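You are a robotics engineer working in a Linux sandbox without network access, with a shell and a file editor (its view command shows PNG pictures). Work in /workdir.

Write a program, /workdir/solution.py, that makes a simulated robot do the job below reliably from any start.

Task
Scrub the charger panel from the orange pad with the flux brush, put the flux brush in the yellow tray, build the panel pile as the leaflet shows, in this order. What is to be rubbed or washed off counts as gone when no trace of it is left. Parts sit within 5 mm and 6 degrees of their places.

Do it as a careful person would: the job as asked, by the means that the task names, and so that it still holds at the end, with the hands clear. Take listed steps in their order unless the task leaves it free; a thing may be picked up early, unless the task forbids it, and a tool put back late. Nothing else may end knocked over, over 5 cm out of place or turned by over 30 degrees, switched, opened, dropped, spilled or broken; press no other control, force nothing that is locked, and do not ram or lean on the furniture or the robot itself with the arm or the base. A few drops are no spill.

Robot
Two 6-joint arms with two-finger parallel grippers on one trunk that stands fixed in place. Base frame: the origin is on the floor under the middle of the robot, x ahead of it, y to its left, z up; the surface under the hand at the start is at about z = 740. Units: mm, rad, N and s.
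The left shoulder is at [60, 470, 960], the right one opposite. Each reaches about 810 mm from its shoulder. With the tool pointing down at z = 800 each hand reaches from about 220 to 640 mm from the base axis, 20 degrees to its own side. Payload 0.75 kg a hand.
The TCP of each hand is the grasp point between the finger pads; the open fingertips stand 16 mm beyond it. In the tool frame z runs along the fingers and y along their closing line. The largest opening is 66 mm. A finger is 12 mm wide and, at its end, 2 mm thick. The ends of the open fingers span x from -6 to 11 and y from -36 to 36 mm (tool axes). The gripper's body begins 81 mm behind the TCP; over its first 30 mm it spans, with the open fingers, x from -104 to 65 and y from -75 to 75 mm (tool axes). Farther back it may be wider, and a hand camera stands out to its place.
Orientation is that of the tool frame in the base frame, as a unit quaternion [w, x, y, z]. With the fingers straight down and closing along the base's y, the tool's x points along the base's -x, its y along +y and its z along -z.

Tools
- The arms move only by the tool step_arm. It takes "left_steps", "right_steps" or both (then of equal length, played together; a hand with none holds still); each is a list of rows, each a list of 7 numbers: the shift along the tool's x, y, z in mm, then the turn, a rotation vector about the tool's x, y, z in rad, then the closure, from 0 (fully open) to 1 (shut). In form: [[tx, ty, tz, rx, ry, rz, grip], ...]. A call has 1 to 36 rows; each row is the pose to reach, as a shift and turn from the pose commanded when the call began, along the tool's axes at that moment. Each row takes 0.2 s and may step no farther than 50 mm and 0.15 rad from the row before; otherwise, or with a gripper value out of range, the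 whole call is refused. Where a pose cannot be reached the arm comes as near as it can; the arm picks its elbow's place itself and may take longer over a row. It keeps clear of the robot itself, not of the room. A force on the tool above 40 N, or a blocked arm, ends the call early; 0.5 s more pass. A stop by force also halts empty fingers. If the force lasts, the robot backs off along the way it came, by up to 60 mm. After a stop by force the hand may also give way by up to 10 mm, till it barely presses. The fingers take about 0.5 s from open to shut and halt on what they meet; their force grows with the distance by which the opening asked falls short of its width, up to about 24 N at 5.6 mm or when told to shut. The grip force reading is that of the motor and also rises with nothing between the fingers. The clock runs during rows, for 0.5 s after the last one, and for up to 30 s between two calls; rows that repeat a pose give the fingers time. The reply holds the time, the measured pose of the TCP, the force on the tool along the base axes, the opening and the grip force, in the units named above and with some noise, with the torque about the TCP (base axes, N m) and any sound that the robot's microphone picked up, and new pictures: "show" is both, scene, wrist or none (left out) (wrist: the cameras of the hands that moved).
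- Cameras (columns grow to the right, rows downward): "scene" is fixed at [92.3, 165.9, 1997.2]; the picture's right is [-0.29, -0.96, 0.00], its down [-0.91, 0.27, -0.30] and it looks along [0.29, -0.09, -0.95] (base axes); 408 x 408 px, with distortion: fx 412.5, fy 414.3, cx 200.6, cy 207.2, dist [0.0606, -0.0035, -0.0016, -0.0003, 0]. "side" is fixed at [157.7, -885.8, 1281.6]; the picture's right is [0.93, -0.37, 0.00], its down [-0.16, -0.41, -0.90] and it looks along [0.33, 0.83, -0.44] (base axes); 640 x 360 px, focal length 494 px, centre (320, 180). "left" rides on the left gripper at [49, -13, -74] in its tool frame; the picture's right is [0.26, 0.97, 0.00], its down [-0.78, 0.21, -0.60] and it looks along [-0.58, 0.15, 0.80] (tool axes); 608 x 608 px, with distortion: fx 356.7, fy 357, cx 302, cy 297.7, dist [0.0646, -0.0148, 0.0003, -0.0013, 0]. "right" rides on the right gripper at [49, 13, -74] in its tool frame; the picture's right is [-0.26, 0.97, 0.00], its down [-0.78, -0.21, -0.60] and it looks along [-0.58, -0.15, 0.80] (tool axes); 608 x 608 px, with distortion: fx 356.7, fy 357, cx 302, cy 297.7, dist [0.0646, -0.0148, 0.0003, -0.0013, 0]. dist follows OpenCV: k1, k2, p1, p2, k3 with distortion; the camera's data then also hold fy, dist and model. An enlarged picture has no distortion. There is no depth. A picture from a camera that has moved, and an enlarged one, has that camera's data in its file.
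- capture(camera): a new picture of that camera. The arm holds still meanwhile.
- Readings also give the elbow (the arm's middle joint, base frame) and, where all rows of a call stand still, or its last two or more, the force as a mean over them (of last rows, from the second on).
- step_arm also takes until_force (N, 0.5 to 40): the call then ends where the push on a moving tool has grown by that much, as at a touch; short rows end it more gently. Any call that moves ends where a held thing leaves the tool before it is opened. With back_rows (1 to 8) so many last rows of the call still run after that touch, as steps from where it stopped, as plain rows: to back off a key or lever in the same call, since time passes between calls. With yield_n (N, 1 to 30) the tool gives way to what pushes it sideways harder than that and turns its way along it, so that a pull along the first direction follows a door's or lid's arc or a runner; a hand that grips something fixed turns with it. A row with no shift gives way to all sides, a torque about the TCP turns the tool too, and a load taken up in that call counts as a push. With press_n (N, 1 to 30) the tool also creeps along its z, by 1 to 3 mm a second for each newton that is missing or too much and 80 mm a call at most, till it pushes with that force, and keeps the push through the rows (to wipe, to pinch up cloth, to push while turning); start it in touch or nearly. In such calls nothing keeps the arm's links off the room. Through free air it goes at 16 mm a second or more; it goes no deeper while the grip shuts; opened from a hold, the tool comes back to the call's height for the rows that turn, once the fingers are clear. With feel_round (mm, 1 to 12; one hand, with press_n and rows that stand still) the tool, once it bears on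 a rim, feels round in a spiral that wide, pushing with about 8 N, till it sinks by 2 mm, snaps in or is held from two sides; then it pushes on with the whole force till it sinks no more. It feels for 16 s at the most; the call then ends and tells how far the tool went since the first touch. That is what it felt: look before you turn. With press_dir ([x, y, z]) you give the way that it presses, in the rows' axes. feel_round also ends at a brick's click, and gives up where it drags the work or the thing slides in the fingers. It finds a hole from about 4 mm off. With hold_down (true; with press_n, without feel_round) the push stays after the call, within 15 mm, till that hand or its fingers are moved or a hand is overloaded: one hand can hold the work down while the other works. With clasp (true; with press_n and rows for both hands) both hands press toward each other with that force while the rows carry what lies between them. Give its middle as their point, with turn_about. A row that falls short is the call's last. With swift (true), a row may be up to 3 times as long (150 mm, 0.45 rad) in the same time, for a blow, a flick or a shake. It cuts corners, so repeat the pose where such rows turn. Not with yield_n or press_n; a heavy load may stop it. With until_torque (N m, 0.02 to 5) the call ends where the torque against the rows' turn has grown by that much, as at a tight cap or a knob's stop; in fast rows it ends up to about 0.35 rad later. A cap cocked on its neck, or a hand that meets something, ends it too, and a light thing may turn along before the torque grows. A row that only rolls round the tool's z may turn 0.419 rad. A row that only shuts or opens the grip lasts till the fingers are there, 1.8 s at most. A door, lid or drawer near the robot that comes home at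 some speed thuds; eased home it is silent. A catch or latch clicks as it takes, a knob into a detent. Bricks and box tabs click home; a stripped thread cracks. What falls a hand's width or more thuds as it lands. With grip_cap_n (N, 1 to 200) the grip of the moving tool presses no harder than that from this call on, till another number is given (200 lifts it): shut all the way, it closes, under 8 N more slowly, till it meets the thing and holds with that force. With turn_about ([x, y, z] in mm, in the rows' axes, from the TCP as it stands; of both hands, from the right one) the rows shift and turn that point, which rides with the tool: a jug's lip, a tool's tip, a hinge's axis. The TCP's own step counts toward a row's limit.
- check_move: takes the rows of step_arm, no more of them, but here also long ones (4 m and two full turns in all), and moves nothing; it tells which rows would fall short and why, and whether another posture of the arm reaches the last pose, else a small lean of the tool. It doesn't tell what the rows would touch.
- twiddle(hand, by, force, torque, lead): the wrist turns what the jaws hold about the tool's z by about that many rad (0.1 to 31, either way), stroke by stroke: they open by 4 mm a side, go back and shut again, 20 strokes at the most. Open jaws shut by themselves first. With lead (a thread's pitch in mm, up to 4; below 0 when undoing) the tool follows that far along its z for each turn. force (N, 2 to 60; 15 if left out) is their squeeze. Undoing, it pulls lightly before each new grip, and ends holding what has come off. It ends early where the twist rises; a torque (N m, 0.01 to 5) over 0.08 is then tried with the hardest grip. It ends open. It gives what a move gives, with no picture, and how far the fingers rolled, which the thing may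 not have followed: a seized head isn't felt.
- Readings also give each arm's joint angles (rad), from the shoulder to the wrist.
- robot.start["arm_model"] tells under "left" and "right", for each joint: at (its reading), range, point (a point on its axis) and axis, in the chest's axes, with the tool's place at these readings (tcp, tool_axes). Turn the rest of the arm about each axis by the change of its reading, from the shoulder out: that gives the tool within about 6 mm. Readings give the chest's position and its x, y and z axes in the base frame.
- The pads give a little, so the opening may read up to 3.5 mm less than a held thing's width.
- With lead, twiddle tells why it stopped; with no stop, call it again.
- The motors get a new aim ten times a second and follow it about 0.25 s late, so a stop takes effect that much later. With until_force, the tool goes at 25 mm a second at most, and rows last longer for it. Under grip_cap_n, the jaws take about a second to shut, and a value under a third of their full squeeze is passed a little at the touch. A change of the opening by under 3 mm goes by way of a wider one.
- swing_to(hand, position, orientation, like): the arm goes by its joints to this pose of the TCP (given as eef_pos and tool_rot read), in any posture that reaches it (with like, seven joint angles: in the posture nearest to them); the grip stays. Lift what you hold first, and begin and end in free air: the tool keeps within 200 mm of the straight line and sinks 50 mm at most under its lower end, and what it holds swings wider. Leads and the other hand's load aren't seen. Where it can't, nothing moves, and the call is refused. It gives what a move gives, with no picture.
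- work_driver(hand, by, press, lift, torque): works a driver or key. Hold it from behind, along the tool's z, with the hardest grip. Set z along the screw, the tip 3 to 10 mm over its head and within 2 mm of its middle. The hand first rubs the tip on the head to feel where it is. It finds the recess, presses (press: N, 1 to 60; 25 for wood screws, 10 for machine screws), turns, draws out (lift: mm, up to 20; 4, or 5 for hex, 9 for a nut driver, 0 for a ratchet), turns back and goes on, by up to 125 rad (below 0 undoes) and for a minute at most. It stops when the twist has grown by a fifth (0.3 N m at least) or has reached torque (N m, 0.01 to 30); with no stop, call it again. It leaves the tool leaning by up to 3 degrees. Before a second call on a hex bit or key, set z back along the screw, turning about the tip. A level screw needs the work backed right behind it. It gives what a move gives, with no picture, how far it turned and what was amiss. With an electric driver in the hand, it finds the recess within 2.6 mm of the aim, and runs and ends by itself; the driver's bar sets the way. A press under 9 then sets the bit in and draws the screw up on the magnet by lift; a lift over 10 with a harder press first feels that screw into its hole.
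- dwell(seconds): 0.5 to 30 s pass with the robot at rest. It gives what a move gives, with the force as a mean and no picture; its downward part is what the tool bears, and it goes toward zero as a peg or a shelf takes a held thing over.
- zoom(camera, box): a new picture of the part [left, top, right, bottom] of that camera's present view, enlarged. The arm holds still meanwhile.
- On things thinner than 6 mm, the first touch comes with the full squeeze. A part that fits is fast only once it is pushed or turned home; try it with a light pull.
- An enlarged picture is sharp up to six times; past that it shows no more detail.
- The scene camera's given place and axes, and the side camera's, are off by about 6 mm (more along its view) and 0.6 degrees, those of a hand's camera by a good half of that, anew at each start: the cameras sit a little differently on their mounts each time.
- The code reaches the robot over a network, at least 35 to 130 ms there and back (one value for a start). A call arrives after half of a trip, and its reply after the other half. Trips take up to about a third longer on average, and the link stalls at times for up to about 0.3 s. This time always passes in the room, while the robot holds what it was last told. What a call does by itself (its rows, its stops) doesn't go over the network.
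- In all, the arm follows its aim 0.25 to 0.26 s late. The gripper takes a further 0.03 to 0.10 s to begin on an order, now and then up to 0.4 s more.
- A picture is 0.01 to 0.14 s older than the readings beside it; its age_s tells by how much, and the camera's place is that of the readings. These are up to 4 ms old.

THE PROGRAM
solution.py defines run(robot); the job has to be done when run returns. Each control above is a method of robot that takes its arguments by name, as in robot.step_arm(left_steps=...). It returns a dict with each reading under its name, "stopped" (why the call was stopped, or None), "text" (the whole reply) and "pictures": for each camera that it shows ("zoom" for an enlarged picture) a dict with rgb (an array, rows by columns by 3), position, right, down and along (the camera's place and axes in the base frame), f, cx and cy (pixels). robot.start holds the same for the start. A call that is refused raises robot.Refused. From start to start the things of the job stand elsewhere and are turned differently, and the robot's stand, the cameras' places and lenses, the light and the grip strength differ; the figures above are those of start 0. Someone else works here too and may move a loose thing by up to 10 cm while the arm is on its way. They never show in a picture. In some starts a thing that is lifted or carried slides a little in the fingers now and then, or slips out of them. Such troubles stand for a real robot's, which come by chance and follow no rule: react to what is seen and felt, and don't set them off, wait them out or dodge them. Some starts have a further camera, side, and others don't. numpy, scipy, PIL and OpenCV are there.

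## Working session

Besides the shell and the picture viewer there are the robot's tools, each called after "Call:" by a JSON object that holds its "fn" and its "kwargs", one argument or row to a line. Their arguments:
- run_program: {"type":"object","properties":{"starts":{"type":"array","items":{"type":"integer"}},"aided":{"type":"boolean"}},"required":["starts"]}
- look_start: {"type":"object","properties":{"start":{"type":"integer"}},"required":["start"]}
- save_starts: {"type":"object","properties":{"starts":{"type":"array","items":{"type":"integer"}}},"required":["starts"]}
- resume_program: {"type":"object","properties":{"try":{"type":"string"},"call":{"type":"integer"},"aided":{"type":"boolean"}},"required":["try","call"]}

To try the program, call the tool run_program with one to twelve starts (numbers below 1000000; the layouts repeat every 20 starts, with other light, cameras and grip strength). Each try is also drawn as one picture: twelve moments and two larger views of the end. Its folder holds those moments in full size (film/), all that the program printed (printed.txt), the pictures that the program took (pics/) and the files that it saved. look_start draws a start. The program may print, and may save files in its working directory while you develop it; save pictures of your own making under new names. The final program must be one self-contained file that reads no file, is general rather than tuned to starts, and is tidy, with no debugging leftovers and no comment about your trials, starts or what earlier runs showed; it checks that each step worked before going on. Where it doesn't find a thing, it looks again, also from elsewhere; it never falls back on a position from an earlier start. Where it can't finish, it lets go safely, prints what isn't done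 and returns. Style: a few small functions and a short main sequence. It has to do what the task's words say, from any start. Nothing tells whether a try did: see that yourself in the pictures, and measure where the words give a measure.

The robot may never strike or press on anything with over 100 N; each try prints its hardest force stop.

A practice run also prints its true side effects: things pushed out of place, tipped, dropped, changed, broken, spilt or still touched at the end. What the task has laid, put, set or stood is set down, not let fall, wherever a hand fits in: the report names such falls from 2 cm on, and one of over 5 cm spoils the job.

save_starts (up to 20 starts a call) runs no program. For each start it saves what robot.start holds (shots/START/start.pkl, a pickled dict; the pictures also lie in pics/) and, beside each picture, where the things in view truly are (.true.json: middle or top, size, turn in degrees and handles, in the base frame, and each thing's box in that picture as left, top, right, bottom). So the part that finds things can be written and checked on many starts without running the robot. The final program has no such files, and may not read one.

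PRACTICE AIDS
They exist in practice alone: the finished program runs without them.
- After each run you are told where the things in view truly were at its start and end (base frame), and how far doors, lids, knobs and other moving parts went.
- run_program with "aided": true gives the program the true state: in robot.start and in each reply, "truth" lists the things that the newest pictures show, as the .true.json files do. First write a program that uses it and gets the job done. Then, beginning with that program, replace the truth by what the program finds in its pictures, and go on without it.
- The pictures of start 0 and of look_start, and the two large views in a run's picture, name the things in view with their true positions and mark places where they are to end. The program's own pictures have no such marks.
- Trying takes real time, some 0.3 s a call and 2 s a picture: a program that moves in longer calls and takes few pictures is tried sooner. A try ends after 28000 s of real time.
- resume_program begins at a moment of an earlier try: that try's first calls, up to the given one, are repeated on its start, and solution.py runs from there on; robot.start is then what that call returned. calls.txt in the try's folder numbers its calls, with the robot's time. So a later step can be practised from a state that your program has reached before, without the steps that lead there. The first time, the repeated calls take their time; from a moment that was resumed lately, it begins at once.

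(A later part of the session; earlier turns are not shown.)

```bash
cd /workdir && cat src/e_*.py
```

```text
# ---------------------------------------------------------------- the workplace

ROBOT = [((-260, -620, 760), (170, 620, 835)), ((-230, -40, 0), (-130, 40, 2000))]
ON_BENCH = spread((30, 30, 0.01), (0.01, 0.01, 15))
ANYHOW = spread((30, 30, 10), (3, 3, 15))
ALL_ROUND = np.arange(0, 360, 10) * DEG
LAYOUT = [('carrier', [('carrier', np.eye(4))], 1), ('tray', [('tray', np.eye(4))], 1),
          ('pad', [('pad', np.eye(4)), ('panel', raised(PARTS_DOWN, PAD))], 1),
          ('panel', [('panel', np.eye(4))], 5), ('brush', [('brush', ON_ITS_SIDE)], 1)]


def place(group, T):
    return [Thing(kind, T @ local) for kind, local in group]


def shift(things, D):
    for thing in things:
        thing.T = D @ thing.T


def neighbours(cell, things, reach=260):
    return [other for other in cell.but(things) if distance(other.T, things[0].T) < reach and other.kind != 'leaflet']


def upright(thing):
    """A frame at the thing whose z axis points up."""
    return pose(thing.T[:3, 3])


class Cell:
    """The robot and what is known of the things round it."""

    def __init__(self, robot):
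        self.robot, self.reply = robot, robot.start
        self.scene = robot.start['pictures']['scene']
        self.scene_error = np.zeros(6)
        self.things, self.pile, self.furniture, self.area, self.calibrated = [], [], [], None, False
        self.arms = [Arm(self, 'left'), Arm(self, 'right')]

    def call(self, name, **arguments):
        try:
            reply = getattr(self.robot, name)(**arguments)
        except self.robot.Refused as refusal:
            raise Trouble(f'{name} was refused: {refusal}')
        if 'left_eef_pos' in reply:
            self.reply = reply
        for arm in self.arms:
            if arm.held:
                arm.held.T = arm.tool @ arm.in_hand
        return reply

    def all(self, *kinds):
        return [thing for thing in self.things if thing.kind in kinds]

    def one(self, kind):
        return self.all(kind)[0]

    def but(self, things):
        return [thing for thing in self.things if thing not in things]

    def busy_arm(self):
        return next((arm for arm in self.arms if arm.held), None)

    def blocks(self, arm=None, without=(), floor=0.0):
        """Everything that this arm must keep clear of, as inverse poses and half sizes of boxes."""
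        boxes = [(np.eye(4), *box) for box in [((0, -2000, 0), (2000, 2000, BENCH + floor))] + ROBOT + self.furniture]
        boxes += [(thing.T, *box) for thing in self.but(without) for box in thing.model.blocks]
        for other in self.arms:
            if arm and other is not arm:
                balls = other.balls(other.q)[0]
                boxes += [(np.eye(4), (part[:, :3] - part[:, 3:]).min(0), (part[:, :3] + part[:, 3:]).max(0))
                          for part in (balls[:-12], balls[-12:-9], balls[-9:-6], balls[-6:])]
        return (np.array([inv(T @ pose(np.add(low, high) / 2)) for T, low, high in boxes]),
                np.array([np.subtract(high, low) / 2 for _, low, high in boxes]))

    def scene_camera(self, error):
        return camera_pose(self.scene) @ pose(error[:3], error[3:])

    def scene_view(self, points):
        """An enlarged picture of these points from the scene camera."""
        C = self.scene_camera(self.scene_error)
        pixels, size = View.of(self.scene, C).pixels(points), len(self.scene['rgb'])
        half = np.clip(np.ptp(pixels, axis=0).max() / 2 + 8, size / 12, size / 2)
        middle = np.clip((pixels.min(0) + pixels.max(0)) / 2, half, size - half)
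        box = [int(round(v)) for v in (*(middle - half), *(middle + half))]
        blockers = np.vstack([arm.balls(arm.q)[0] + [0, 0, 0, 4] for arm in self.arms])
        return View.of(self.call('zoom', camera='scene', box=box)['pictures']['zoom'], C, blockers)

    def close_up(self, things, margin=15):
        points = np.vstack([apply(thing.T, thing.shell()) for thing in things])
        return self.scene_view(np.vstack([points + [dx, dy, 0] for dx in (-margin, margin) for dy in (-margin, margin)]))

    def overview(self):
        return self.scene_view([(x, y, BENCH) for x in (200, 760) for y in (-560, 620)])

    def hand_view(self, arm):
        picture = self.call('capture', camera=arm.hand)['pictures'][arm.hand]
        fingers = finger_balls(arm.reading('grip_width'))
        fingers = np.c_[apply(arm.tool, fingers[:, :3]), fingers[:, 3] + 1.5]
        return View.of(picture, arm.camera(arm.read_joints(), arm.errors), fingers)


def candidates(view, group, centre, reach, yaws=ALL_ROUND):
    """Where on the bench the group may stand, as (score, things)."""
    T = flat(*centre, 0)
    return [(score, place(group, D @ T)) for score, D in search(view, place(group, T), T[:3, 3], reach, -np.asarray(yaws), 4.0, -UP)]


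def facing_right(view, things, choices):
    """Of the turns that look much alike, the one that fits best."""
    def agreement(things):
        drawn, owner = draw(view, things)
        mask = cv2.dilate((owner > 0).astype(np.uint8), np.ones((5, 5))) > view.hidden
        a, b = detail(drawn)[mask], detail(view.rgb)[mask]
        return (a * b).sum() / np.sqrt((a * a).sum() * (b * b).sum() + 1e-9)

    hub, tried = upright(things[0]), []
    for turn in choices:
        spun = moved(things, hub @ pose(turn=(0, 0, turn)) @ inv(hub))
        found = fit(view, spun, hub, ON_BENCH, reaches=(6, 3))
        tried.append((agreement(moved(spun, found.D)), moved(spun, found.D)))
    return max(tried, key=lambda item: item[0])[1]


def label_side(view, T):
    """The carrier's pose, turned so that its label lies at -y."""
    grey = view.rgb.min(2)
    def brightness(T):
        strip = apply(T, [(x, y, FLOOR) for x in range(-28, 29) for y in (-97, -96, -95)])
        return cv2.remap(grey, np.float32(view.pixels(strip))[None], None, cv2.INTER_LINEAR).mean()

    return max((T, T @ pose(turn=(0, 0, np.pi))), key=brightness)


def confirm(cell, things, sigma=ON_BENCH, others=()):
    """Look closely at things that were found roughly; returns the picture if they are there, and corrects their poses."""
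    view, first = cell.close_up(things), things[0]
    shift(things, fit(view, things, upright(first), sigma, others, reaches=(16, 8, 4)).D)
    if first.kind == 'carrier':
        shift(things, label_side(view, facing_right(view, things, (0, np.pi / 2))[0].T) @ inv(first.T))
    for thing in things:
        if thing.kind == 'panel' and first.kind != 'carrier':
            thing.T = facing_right(view, [thing], (0, np.pi))[0].T
    found = fit(view, things, upright(first), sigma, others, reaches=(4, 3))
    shift(things, found.D)
    DEBUG(view, first, replace(found, D=np.eye(4)), cell)
    return view if found.holds(6, 0.2 if first.kind == 'leaflet' else 0.5) else None


def discover(cell, guesses, known, sigma=ON_BENCH, patience=4):
    """Look closely at the best guesses that are none of the known things; yields those that hold, with their pictures."""
    tried = []
    for _, things in sorted(guesses, key=lambda guess: -guess[0]):
        first = things[0]
        if first.T[0, 3] < 180 or any(other.kind == first.kind and np.linalg.norm((first.T - other.T)[:2, 3]) < 50 for other in known + tried):
            continue
        tried += [replace(first), first]
        view = confirm(cell, things, sigma)
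        if view:
            yield things, view
        elif not (patience := patience - 1):
            return


def survey(cell):
    """Find all the things, and from them the shelf and the wall cabinet."""
    sights, cell.things = [], []
    for name, group, count in LAYOUT + [('rack', RACK, 1), ('leaflet', [('leaflet', LEANING)], 1)]:
        middle = np.mean([thing.T[:2, 3] for thing in cell.all('panel', 'carrier')] or [(480, 0)], axis=0)
        centre, reach, yaws = {'rack': (middle + [0, 370], 180, np.arange(-130, -49, 5) * DEG),
                               'leaflet': (middle + [200, -60], 200, np.arange(-110, -69, 5) * DEG)}.get(name, ((480, 0), 560, ALL_ROUND))
        for attempt in range(3):
            overview = cell.overview() if attempt or not sights else overview
            found = list(itertools.islice(discover(cell, candidates(overview, group, centre, reach, yaws), cell.things), count))
            cell.things += [thing for things, _ in found for thing in things]
            sights, count = sights + found, count - len(found)
            if not count:
                break
        else:
            raise Trouble(f'no {name} was found')
    left = cell.one('holder').T[1, 3] + 150
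    cell.furniture = [((middle[0], left, 0), (2000, 2000, 2000)), ((middle[0] + 290, -2000, 1050), (2000, 2000, 2000))]
    cell.area = cv2.convexHull(np.float32(np.vstack([apply(t.T, t.shell())[:, :2] for t in cell.but(cell.all('leaflet'))])))
    return sights


def open_groups(cell):
    """The things that can be seen from above, in groups that move as one."""
    rack = cell.one('holder')
    standing = [sheet for sheet in cell.all(*THICK) if sheet not in cell.pile and distance(sheet.T, rack.T) < 120]
    groups = [[cell.one('carrier')] + cell.pile, [rack] + standing]
    return groups + [[thing] for thing in cell.but(sum(groups, []) + cell.all('leaflet') + [arm.held for arm in cell.arms])]


def track(cell, view, things, sigma, reaches):
    """Fit things where they were; a panel's four boards are alike, so it may fit better one board further along."""
    T, others = things[0].T, neighbours(cell, things)
    found = fit(view, things, upright(things[0]), sigma, others, reaches=reaches)
    for step in (40, -40) if things[0].kind == 'panel' and not found.holds(share=0.9) else ():
        other = fit(view, things, upright(things[0]), sigma, others, T @ pose((step, 0, 0)) @ inv(T), reaches)
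        found = other if other.holds(found.good + 4, found.good / max(found.visible, 1) + 0.1) else found
    DEBUG(view, things[0], found, cell)
    return found


def travelled(thing, D):
    """How far this motion takes any part of the thing sideways."""
    return np.linalg.norm((apply(D @ thing.T, thing.shell()) - apply(thing.T, thing.shell()))[:, :2], axis=1).max()


def follow_up(cell, things, view=None):
    """Correct the poses of things that are about where they were; tells whether they are."""
    found = track(cell, view or cell.close_up(things), things, ON_BENCH, (14, 6, 3))
    if found.holds(6):
        shift(things, found.D)
    return found.holds(6)


def ground(cell, T):
    """How high above the bench a thing comes to lie here."""
    if np.all(np.abs(apply(inv(cell.one('carrier').T), T[:3, 3])[:2]) < 100):
        return max([FLOOR] + [sheet.T[2, 3] - BENCH + 1 for sheet in cell.pile if sheet.kind in THICK])
    return PAD * np.all(np.abs(apply(inv(cell.one('pad').T), T[:3, 3])[:2]) < (95, 50))


def find_again(cell, things):
    """Search for things that were moved or have fallen: first near their last place, then all over the bench."""
    first, yaw = things[0], yaw_of(things[0].T)
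    known = [thing for thing in cell.but(things) if thing not in cell.pile[:len(cell.pile) // 3 * 3]]
    for centre, reach, yaws, sigma in ((first.T[:2, 3], 130, yaw + np.arange(-30, 31, 5) * DEG, ON_BENCH),
                                       ((480, 0), 560, ALL_ROUND, ON_BENCH), ((480, 0), 560, ALL_ROUND, ANYHOW)):
        overview = cell.overview()
        if first.kind in RESTING:
            guesses = [guess for way in RESTING[first.kind] for height in {0, PAD, ground(cell, cell.one('carrier').T)}
                       for guess in candidates(overview, [(first.kind, raised(way, height))], centre, reach, yaws)
                       if ground(cell, guess[1][0].T) == height]
        else:
            foot = inv(flat(*first.T[:2, 3], yaw))
            guesses = candidates(overview, [(thing.kind, foot @ thing.T) for thing in things], centre, reach, yaws)
        for found, _ in discover(cell, guesses, known, sigma):
            return shift(things, found[0].T @ inv(first.T))
    raise Trouble(f'the {first.kind} was not found again')


def refresh(cell):
    """Look at everything anew."""
    lost = [things for things in open_groups(cell) if not follow_up(cell, things)]
    for things in sorted(lost, key=lambda things: things[0].kind in RESTING):
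        find_again(cell, things)


def stow(arm):
    """Draw the arm straight back and up from wherever it starts, then turn it out of the picture."""
    folded = np.r_[arm.q[0], PARKED[1:3], arm.q[3], PARKED[4], arm.q[5]]
    high = np.r_[folded[0], -0.55, 1.75, folded[3], 1.9, folded[5]]
    way = [arm.q, high, np.r_[PARKED[0], high[1:3], 0, high[4], PARKED[5]], PARKED]
    arm.follow(np.vstack([joint_line(a, b, 15)[1:] for a, b in zip(way, way[1:])]))
    arm.take_over()


def viewpoints(cell, arm, count):
    """Postures, as unlike each other as can be, from which the hand's camera sees a panel."""
    rng, blocks, options = np.random.default_rng(0), cell.blocks(arm), []
    panels = [panel for panel in cell.all('panel') if panel.T[2, 2] > 0]
    for _ in range(1500):
        panel = panels[rng.integers(len(panels))]
        C = axes((0, 0, 0), (*rng.uniform(-0.7, 0.7, 2), -1), (0, 1, 0)) @ pose(turn=(0, 0, rng.uniform(-np.pi, np.pi)))
        q = inverse(arm.hand, pose(panel.T[:3, 3] - C[:3, 2] * rng.uniform(200, 260)) @ C @ inv(arm.mount))
        if q is not None and np.abs(q[[3, 5]]).max() < 2 and q[2] > 0.8 and arm.clearance(q, blocks)[0] > 55:
            options.append(q)
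    if len(options) < count:
        raise Trouble(f'the {arm.hand} hand has no view of a panel')
    chosen = [min(options, key=lambda q: np.abs(q[3:] - [0, 1.3, 0.5]).sum())]
    while len(chosen) < count:
        chosen.append(max(options, key=lambda q: min(np.linalg.norm((q - c) * [2, 2, 1, 1, 1.5, 0.5]) for c in chosen)))
    return chosen[:1] + sorted(chosen[1:], key=lambda q: q[5])


def adjust(cell, panels, sightings):
    """Fit the errors of both arms and of all cameras, and the panels' places, to every sighting."""
    def unpack(x):
        return x[:6], (x[6:18], x[18:30]), [panel.T @ flat(*v, 0) for panel, v in zip(panels, x[30:].reshape(-1, 3))]

    def residuals(x):
        scene, errors, poses = unpack(x)
        out = [x / sigma]
        for arm, joints, view, matches in sightings:
            C = arm.camera(joints, errors[cell.arms.index(arm)]) if arm else cell.scene_camera(scene)
            out.append(misses(replace(view, C=C), poses, matches).ravel())
        return np.concatenate(out)

    per_arm = np.r_[np.array([0.7, 0.7, 0.7, 3, 3, 3]) * DEG, spread(2.5, 0.3)]
    sigma = np.r_[spread((5, 5, 10), 0.5), per_arm, per_arm, np.tile([100, 100, 1], len(panels))]
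    start = np.r_[cell.scene_error, cell.arms[0].errors, cell.arms[1].errors, np.zeros(3 * len(panels))]
    solved = least_squares(residuals, start, x_scale='jac', loss='soft_l1', max_nfev=10)
    before = cell.scene_camera(cell.scene_error)
    cell.scene_error, errors, poses = unpack(solved.x)
    for arm, found in zip(cell.arms, errors):
        arm.errors = found
    for thing in cell.but(panels):
        seen = cell.scene_camera(cell.scene_error) @ inv(before) @ thing.T
        eye, height = cell.scene_camera(cell.scene_error)[:3, 3], thing.T[2, 3]
        point = eye + (seen[:3, 3] - eye) * (height - eye[2]) / (seen[2, 3] - eye[2])
        thing.T = pose(point - thing.T[:3, 3]) @ thing.T
    for panel, T in zip(panels, poses):
        panel.T = T


def calibrate(cell, sights):
    """Let each hand look at the panels from several sides, to learn where it truly is."""
    panels = [panel for panel in cell.all('panel') if panel.T[2, 2] > 0]
    sightings = []
    for things, view in sights:
        if things[0] in panels:
            matches = fit(view, things, upright(things[0]), spread(20, 2), reaches=(4, 3)).matches
            sightings.append((None, None, view, [matches[0] + panels.index(things[0])] + matches[1:]))
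    for arm in cell.arms:
        seen = 0
        for q in viewpoints(cell, arm, 5):
            arm.travel(q)
            view = cell.hand_view(arm)
            centre = view.C[:3, 3] + view.C[:3, 2] * 230
            near = [panel for panel in panels if np.linalg.norm(panel.T[:3, 3] - centre) < 230]
            fits = [fit(view, panels, view.C, spread(15, 5), start=D, reaches=(12, 6, 3)) for _, D in
                    search(view, near, centre, 25 if seen else 60, np.array([0] if seen else [-4, 0, 4]) * DEG, 2.5)[:1 if seen else 3]]
            best = max(fits, key=lambda found: found.good, default=None)
            if best and best.holds(20):
                sightings.append((arm, arm.read_joints(), view, best.matches))
                adjust(cell, panels, sightings)
                seen += 1
        arm.park()
        if seen < 3:
            raise Trouble(f'the {arm.hand} hand could not be calibrated')

    cell.calibrated = True
```

```bash
cd /workdir && cat src/f_*.py src/g_*.py
```

```text
# ---------------------------------------------------------------- taking and setting down

NEAR = spread((15, 15, 3), (0.7, 0.7, 8))
SLENDER = spread((15, 15, 0.3), (0.2, 0.2, 8))
IN_HAND = spread(8, 8)


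@dataclass
class Hold:
    G: np.ndarray        # the tool's pose in the thing's frame
    opening: float
    widths: tuple        # the least and the most that the shut fingers may read
    cost: float


def room(arm, poses, blocks, **how):
    """The least gap on the way through these tool poses; far below zero where the arm cannot follow them."""
    path = []
    for T in poses:
        path.append(inverse(arm.hand, T))
        if path[-1] is None or np.abs(path[-1] - path[-min(2, len(path))]).max() > 1.1:
            return -1000.0
    spare = np.minimum(path - LOW, HIGH - path) * [20, 80, 32, 20, 60, 20]
    return min(arm.clearance(path, blocks, **how).min(), 5 + spare.min())


def backed(T, way):
    return T @ pose((0, 0, -way))


def clear_height(cell, T):
    """How far a thing at T has to be raised to be free of the carrier's posts, or of its neighbours."""
    return max(35.0, BENCH + 95 - T[2, 3]) if distance(cell.one('carrier').T, T) < 130 else 35.0


def look(cell, arm, thing, sigma=None):
    """Correct a thing's pose from a picture of the hand's camera."""
    view, sigma = cell.hand_view(arm), (SLENDER if thing.kind == 'brush' else NEAR) if sigma is None else sigma
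    for reaches in ((12, 5, 3), (32, 14, 6, 3)):
        found = track(cell, view, [thing], sigma, reaches)
        if found.holds(min(10, len(thing.model.marks) // 6), 0.55) and (thing is arm.held or travelled(thing, found.D) < 20):
            return shift([thing], found.D)
    raise Trouble(f'the {thing.kind} is not where it was')


def approach(cell, arm, thing, T, opening):
    """Bring the hand to where it sees the thing and has a straight way on to T, and look."""
    blocks = cell.blocks(arm, [thing])
    options = [backed(T, 75), raised(backed(T, 45), 25), raised(T, 60), backed(T, 40), raised(T, 25)]
    arm.travel(next((V for V in options if room(arm, [V, *between(V, T, 20)], blocks, opening=opening, skip=3) > 4), T), opening=opening)
    look(cell, arm, thing)


def grasp(arm, thing, hold):
    arm.width = arm.grip(0)
    SAY('width', arm.width)
    if not hold.widths[0] <= arm.width <= hold.widths[1]:
        raise Trouble(f'the fingers missed the {thing.kind}')
    arm.held, arm.hold, arm.in_hand, arm.came_from = thing, hold, inv(arm.tool) @ thing.T, thing.T


def holding(arm):
    return arm.held is not None and arm.reading('grip_width') > 0.45 * arm.width


def check_hold(cell, arm):
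    """Feel that the thing is still in the fingers and, for a panel held from above, see how it lies in them."""
    if not holding(arm):
        raise Trouble(f'the {arm.held.kind} has slipped out of the fingers')
    if arm.held.kind == 'panel' and isinstance(arm.hold, Hold):
        look(cell, arm, arm.held, IN_HAND)
        arm.in_hand = inv(arm.tool) @ arm.held.T


def check_below(cell, arm, point, kinds=('carrier', 'tray', 'pad')):
    """Make sure that what the hand has come to was not moved meanwhile, as far as that can be seen."""
    thing, in_sight = min(cell.all(*kinds), key=lambda thing: np.linalg.norm(thing.T[:3, 3] - point)), 0
    if np.linalg.norm(thing.T[:3, 3] - point) > 110:
        return
    for picture, sigma in ((lambda: cell.close_up([thing]), ON_BENCH), (lambda: cell.hand_view(arm), NEAR)):
        found = track(cell, picture(), [thing], sigma, (10, 4, 3))
        if found.holds(5) and travelled(thing, found.D) < 6:
            return
        in_sight = max(in_sight, found.visible)
    if in_sight > 10:
        raise Trouble(f'the {thing.kind} is not where it was')


def land(arm, T):
    """Go the last bit down to T: once more if friction holds the hand back, and easing off if it bears on something."""
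    arm.glide(T, pace=0.12)
    NOTE('landed', arm, T)
    lag, push = arm.tool[2, 3] - T[2, 3], arm.reading('force')[2]
    if lag > 1 and push > 13:
        arm.glide(raised(T, lag + 0.5), pace=0.12)
    elif lag > 2 and push < 8:
        arm.settle(inverse(arm.hand, T, SLACK), 2, 1)
    NOTE('   then', arm, T)
    return arm.tool[2, 3] - T[2, 3]


def take(cell, arm, thing, hold):
    """Take a thing from above and lift it clear."""
    approach(cell, arm, thing, raised(thing.T @ hold.G, 18), hold.opening)
    arm.glide(raised(thing.T @ hold.G, 18), within=2.5)
    look(cell, arm, thing)
    T = thing.T @ hold.G
    arm.glide(raised(T, 13), pace=0.2, within=1.2)
    if land(arm, T) > 7:
        raise Trouble(f'the fingers did not get down beside the {thing.kind}')
    grasp(arm, thing, hold)
    arm.glide(raised(T, clear_height(cell, thing.T)), pace=0.25)
    check_hold(cell, arm)


def carry(cell, arm, goal):
    """Bring the held thing over its goal."""
    arm.travel(raised(goal, clear_height(cell, goal)) @ inv(arm.in_hand))
    check_below(cell, arm, goal[:3, 3])
    check_hold(cell, arm)


def set_down(cell, arm, goal, within=0.9):
    T, height = goal @ inv(arm.in_hand), clear_height(cell, goal)
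    arm.glide(raised(T, height), raised(T, 22), pace=0.3, within=2.5 * within)
    arm.glide(raised(T, 6), pace=0.15, within=within)
    NOTE('over goal', arm, raised(T, 6))
    land(arm, T)
    arm.held.T, arm.held = goal, None
    arm.grip(arm.width + 8)
    arm.glide(raised(T, 14), pace=0.12)
    arm.glide(raised(T, height), pace=0.4)


def put_back(cell, arm):
    carry(cell, arm, arm.came_from)
    set_down(cell, arm, arm.came_from)


def panel_holds():
    """The ways to hold a panel by one of its transformers, the tool leaning about its closing line."""
    holds = []
    for x, (closing, middle, opening, widths, cost), sign, lean in itertools.product(
            (-60, -20, 20, 60), (((1, 0, 0), (5.3, -8), 34, (16, 26), 0), ((0, 1, 0), (4, -7), 25, (12, 19), 8)), (1, -1),
            np.array([0, 12, -12, 24, -24, 32, -32, 39, -39, 46, -46]) * DEG):
        z = rot(np.multiply(closing, lean)) @ -UP
        tips = np.array([x + middle[0], middle[1], 5.5 + 6 * abs(np.sin(lean))]) + z * [5, 5, 0]
        G = axes(tips, z, np.multiply(closing, sign)) @ pose((-2.5, 0, -16))
        holds.append(Hold(G, opening, widths, cost + 25 * lean ** 2 + abs(x) / 10))
    return holds


def brush_holds(up):
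    """Holds on the slanted neck of the brush from above, the tool leaning about its closing line."""
    holds, across = [], np.array([0.56, 0.83, 0])
    for lean, side in itertools.product(np.array([0, 10, 20, 30, -12, -24]) * DEG, (1, -1)):
        z = rot(-across * lean * up) @ (-UP * up)
        tips = np.array([7, -2, 0]) + z * (5.3 - 6 * np.sin(abs(lean))) / np.cos(lean)
        holds.append(Hold(axes(tips, z, across * side) @ pose((-2.5, 0, -16)), 30, (6, 16), abs(lean) * 10))
    return holds


HOLDS = {('panel', True): panel_holds(), ('brush', True): brush_holds(1), ('brush', False): brush_holds(-1)}


def holds(thing):
    return HOLDS[thing.kind, thing.kind == 'panel' or thing.T[2, 2] > 0]


def hold_costs(cell, thing, T):
    """For each arm and each hold, how cramped it is to take or set down the thing at T."""
    rooms, height = [], clear_height(cell, T)
    for arm in cell.arms:
        blocks = cell.blocks(arm, [thing])
        rooms.append([room(arm, [raised(T @ hold.G, h) for h in (0, height / 2, height)], blocks, opening=hold.opening, skip=3)
                      for hold in holds(thing)])
    return np.where(np.array(rooms) > 3, 2 * np.maximum(12 - np.array(rooms), 0), np.inf)


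def best_hold(cell, thing, costs):
    """The least cost, and the arm and hold that it belongs to."""
    costs = costs + [hold.cost for hold in holds(thing)]
    arm, hold = np.unravel_index(costs.argmin(), costs.shape)
    return costs.min(), cell.arms[arm], holds(thing)[hold]


def free_spots(cell, thing):
    """Poses on the pad or the bench where the thing lies clear of everything, those between the arms first."""
    pad, shell = cell.one('pad'), thing.shell(20)
    lying = RESTING[thing.kind][int(thing.kind == 'brush' and thing.T[2, 2] < 0)]
    on_pad = [pad.T @ flat(0, 0, yaw, PAD) for yaw in (0, np.pi) if thing.kind == 'panel']
    grid = [flat(x, y, yaw * DEG) @ lying for x in range(240, 660, 30) for y in range(-450, 420, 30) for yaw in range(0, 360, 30)
            if cv2.pointPolygonTest(cell.area, (x, y), True) > 30]
    for poses, without in ((on_pad, [thing, pad]), (sorted(grid, key=lambda T: abs(T[1, 3]) + T[0, 3] / 3), [thing])):
        back, half = cell.blocks(without=without)
        for T in poses:
            if gaps(level(apply(T, shell), 0)[None], (back[1:], half[1:]))[0] > 14 and all(
                    cv2.pointPolygonTest(cell.area, point, True) > -15 for point in apply(T, thing.shell(200))[:, :2].tolist()):
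                yield T


def plan_hop(cell, thing, target):
    """The best move, as (cost, arm, hold, spot), to a free spot from which the thing can go on at the target's costs."""
    start, plans = hold_costs(cell, thing, thing.T), []
    for spot in itertools.islice(free_spots(cell, thing), 300 if np.isfinite(start).any() else 0):
        costs = hold_costs(cell, thing, spot)
        cost, arm, hold = best_hold(cell, thing, start + costs)
        cost += best_hold(cell, thing, costs + target)[0]
        plans += [(cost, arm, hold, spot)] if cost < np.inf else []
        if len(plans) > 12:
            break
    return min(plans, key=lambda plan: plan[0], default=None)


def move(cell, thing, arm, hold, goal):
    take(cell, arm, thing, hold)
    carry(cell, arm, goal)
    set_down(cell, arm, goal)
    arm.park()


# ---------------------------------------------------------------- plates pinched at an edge

@dataclass
class Pinch:
    point: tuple         # where the fingers cross the edge, in the thing's frame
    inward: tuple        # the way from there into the plate
    span: float          # how far off the opposite support is
    depth: float
    angle: float         # of the fingers, in the plate's plane
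    side: int            # on which side of the plate the tool's y axis lies
    widths = (0.4, 6)

    def edge(self, T):
        """A frame on the edge of the plate lying at T: x into the plate, z up."""
        normal = T[:3, 2] * np.sign(T[2, 2])
        return axes(apply(T, self.point), normal, np.cross(normal, T[:3, :3] @ self.inward))

    @property
    def G(self):
        tips = np.add(self.point, np.multiply(self.inward, self.depth))
        return axes(tips, rot(UP * self.angle) @ self.inward, UP * self.side) @ pose((-2.5, 0, -16))


def hinged(span, tilt, drop=0.0):
    """An edge's pose in its frame when the plate is tilted about its opposite support, which lies `drop` lower."""
    return pose((span, 0, -drop), (0, tilt, 0)) @ pose((-span, 0, drop))


def laying(pinch, G, goal, tilt, steep, height):
    """Tool poses that bring the far edge down first, then lower the near edge on the lower finger and draw out."""
    E = pinch.edge(goal)
    local = inv(E) @ goal @ G
    depth = apply(local, (2.5, 0, 16))[0]
    down = E @ hinged(pinch.span, tilt) @ local
    last = E @ pose((min(10, depth / 2), 0, 3), (0, steep, 0)) @ pose((-depth, 0, WIDE / 2)) @ local
    way = E[:3, 0]
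    return [raised(down, height), down, last, pose(-18 * way + UP) @ last, pose(-35 * way + 45 * UP) @ last]


def best_laying(cell, arm, pinch, goal, blocks, least):
    """The flattest way to lay a plate at its goal that leaves the arm room, as (cost, tilt, steep)."""
    best, height, G = (np.inf, 0, 0), clear_height(cell, goal), pinch.G
    for tilt in np.arange(10, 51, 5) * DEG:
        above, down = laying(pinch, G, goal, tilt, tilt, height)[:2]
        first = room(arm, [above, down], blocks, opening=0, skip=3)
        if first < 5:
            continue
        for steep in max(tilt, least) + np.arange(0, 25, 6) * DEG:
            last, out, away = laying(pinch, G, goal, tilt, steep, height)[2:]
            gap = min(first, room(arm, [down, *between(down, last, 30, 0.2), out, away], blocks, opening=WIDE, skip=4) + 4)
            if gap >= 5 and steep < tilt + 30 * DEG:
                best = min(best, ((tilt + steep) / DEG / 3 + 2 * max(14 - gap, 0), tilt, steep))
        if tilt / DEG / 1.5 > best[0]:
            break
    return best


def measure_plate(cell, arm):
    """See from above how the pinched plate lies in the fingers."""
    check_hold(cell, arm)
    plate = arm.held
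    view = cell.close_up([plate])
    for reaches in ((16, 6, 3), (45, 16, 6, 3)):
        found = fit(view, [plate], plate.T, spread((12, 12, 0.4), (0.3, 0.3, 6)), neighbours(cell, [plate]), reaches=reaches)
        DEBUG(view, plate, found, cell)
        if found.holds(8, 0.6):
            arm.in_hand = inv(arm.tool) @ found.D @ plate.T
            return


def lay(cell, arm, pinch, goal, tilt, steep):
    def poses():
        return laying(pinch, inv(arm.in_hand), goal, tilt, steep, clear_height(cell, goal))

    arm.travel(poses()[0])
    check_below(cell, arm, goal[:3, 3])
    measure_plate(cell, arm)
    above, down, last, out, away = poses()
    arm.glide(raised(above, -12), pace=0.3, within=1.0)
    NOTE('above', arm, raised(above, -12))
    for T in between(raised(above, -12), raised(down, 1), 22):
        arm.glide(T, pace=0.15)
        NOTE('down', arm, T)
    check_hold(cell, arm)
    arm.held.T, arm.held = goal, None
    way = between(down, last, 4, 0.02)
    arm.glide(*way, openings=np.minimum(np.linspace(4, 1.3 * WIDE, len(way)), WIDE), pace=0.2)
    NOTE('last', arm, last)
    SNAP(cell, arm)
    arm.glide(out, pace=0.2)
    arm.glide(away, pace=0.4)


# ---------------------------------------------------------------- sheets

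SHEET_OPENING = 26.0


def sheet_goals(T):
    """The poses in which a sheet lies the same as at T."""
    return [T @ pose(turn=turn) for turn in np.vstack([np.zeros(3), np.eye(3) * np.pi])]


def drawing_out(sheet, pinch):
    """Tool poses from above the standing sheet to the pinch, and up out of the rack."""
    return [sheet.T @ pose((0, way, 0)) @ pinch.G for way in (45, 0, 58)]


def plan_sheet(cell, sheet, goal):
    plans = []
    for arm in cell.arms:
        blocks = cell.blocks(arm, [sheet])
        for x, angle, side in itertools.product((0, -22, 22, -44, 44), np.array([0, -20, 20, -38, 38]) * DEG, (1, -1)):
            pinch, cost = Pinch((x, 93, 0), (0, -1, 0), 172, 22, angle, side), abs(x) / 10 + abs(angle) * 10
            if cost + 12 > min([plan[0] for plan in plans], default=np.inf) or room(arm, drawing_out(sheet, pinch), blocks, opening=SHEET_OPENING) < 5:
                continue
            for T in sheet_goals(goal):
                more, tilt, steep = best_laying(cell, arm, pinch, T, blocks, 22 * DEG)
                plans.append((cost + more, arm, pinch, T, tilt, steep))
    best = min(plans, key=lambda plan: plan[0], default=[np.inf])
    if best[0] == np.inf:
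        raise Trouble(f'no way to bring the {sheet.kind} to the carrier')
    return best[1:]


def move_sheet(cell, sheet, goal):
    arm, pinch, goal, tilt, steep = plan_sheet(cell, sheet, goal)
    SAY(arm.hand, pinch, tilt / DEG, steep / DEG)
    arm.travel(raised(drawing_out(sheet, pinch)[0], 25), opening=SHEET_OPENING)
    look(cell, arm, sheet, spread((3, 3, 1), (0.5, 0.5, 1)))
    above, at, up = drawing_out(sheet, pinch)
    arm.glide(above, within=2)
    arm.glide(at, pace=0.25, within=2)
    NOTE('at sheet', arm, at)
    grasp(arm, sheet, pinch)
    arm.glide(up, pace=0.2)
    check_hold(cell, arm)
    lay(cell, arm, pinch, goal, tilt, steep)
    arm.park()


# ---------------------------------------------------------------- turning a panel over

LIFT_OPENINGS = np.linspace(36, 6, 7)


def panel_pinches():
    """The places on a panel's edges where a finger fits in between the parts, with their costs."""
    long_edges = [(-43, ((-7.5, 0), (-3, -20), (-12.5, 20), (-2, -38), (-15, 38))), (43, ((7, 0), (3, -20), (9.5, 20), (-2, -40), (10, 40)))]
    sites = [((x + step, y), (0, -np.sign(y)), 86, angle) for y, ways in long_edges for x, angle in ways for step in (0, -40, 40)]
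    sites += [((80, -32), (-1, 0), 160, angle) for angle in (0, -20, 20, -40)] + [((-80, 32), (1, 0), 160, angle) for angle in (0, -20, -40)]
    return [(np.hypot(*point) / 5 + abs(angle) / 4, Pinch((*point, BOARD / 2), (*inward, 0), span, 14, angle * DEG, side))
            for point, inward, span, angle in sites for side in (1, -1)]


def lifting(panel, pinch, tilt):
    """Tool poses that put the lower finger under the edge, then raise that edge about the far parts till the board lies along it."""
    E = pinch.edge(panel.T)
    local = inv(E) @ panel.T @ pinch.G
    edges = [hinged(pinch.span - 9, angle, 15)[:3, 3] for angle in np.linspace(0, tilt, len(LIFT_OPENINGS))]
    slack = np.linspace(4.5, -1, len(edges))
    poses = [E @ pose(edge, (0, tilt, 0)) @ pose((0, 0, opening / 2 - gap)) @ local for edge, opening, gap in zip(edges, LIFT_OPENINGS, slack)]
    return [backed(poses[0], 28)] + poses


def lift_options(cell, panel):
    """The ways to pick up a panel that lies parts down, best first, as (cost, arm, pinch, tilt)."""
    options = []
    for arm in cell.arms:
        blocks = cell.blocks(arm, [panel])
        for cost, pinch in panel_pinches():
            ways = []
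            for tilt in np.arange(30, 56, 5) * DEG:
                poses = lifting(panel, pinch, tilt)
                gap = room(arm, poses + [raised(poses[-1], 35)], blocks, opening=LIFT_OPENINGS[0], skip=4)
                if gap > 4:
                    ways.append((cost + tilt / DEG / 2 + 2 * max(12 - gap, 0), arm, pinch, tilt))
            options += sorted(ways, key=lambda way: way[0])[:1]
    return sorted(options, key=lambda option: option[0])


def lift_by_edge(cell, arm, panel, pinch, tilt):
    approach(cell, arm, panel, lifting(panel, pinch, tilt)[0], LIFT_OPENINGS[0])
    arm.glide(lifting(panel, pinch, tilt)[0], within=2.5)
    look(cell, arm, panel)
    near, under, *rising = lifting(panel, pinch, tilt)
    arm.glide(backed(under, 18), pace=0.2, within=1.0)
    arm.glide(under, pace=0.15)
    NOTE('under', arm, under)
    SNAP(cell, arm)
    arm.glide(*rising, openings=LIFT_OPENINGS[1:], pace=0.15)
    NOTE('risen', arm, rising[-1])
    SNAP(cell, arm)
    grasp(arm, panel, pinch)
    arm.in_hand = inv(pinch.G)
    arm.glide(raised(arm.tool, 35), pace=0.25)
    SNAP(cell, arm)
    check_hold(cell, arm)
```

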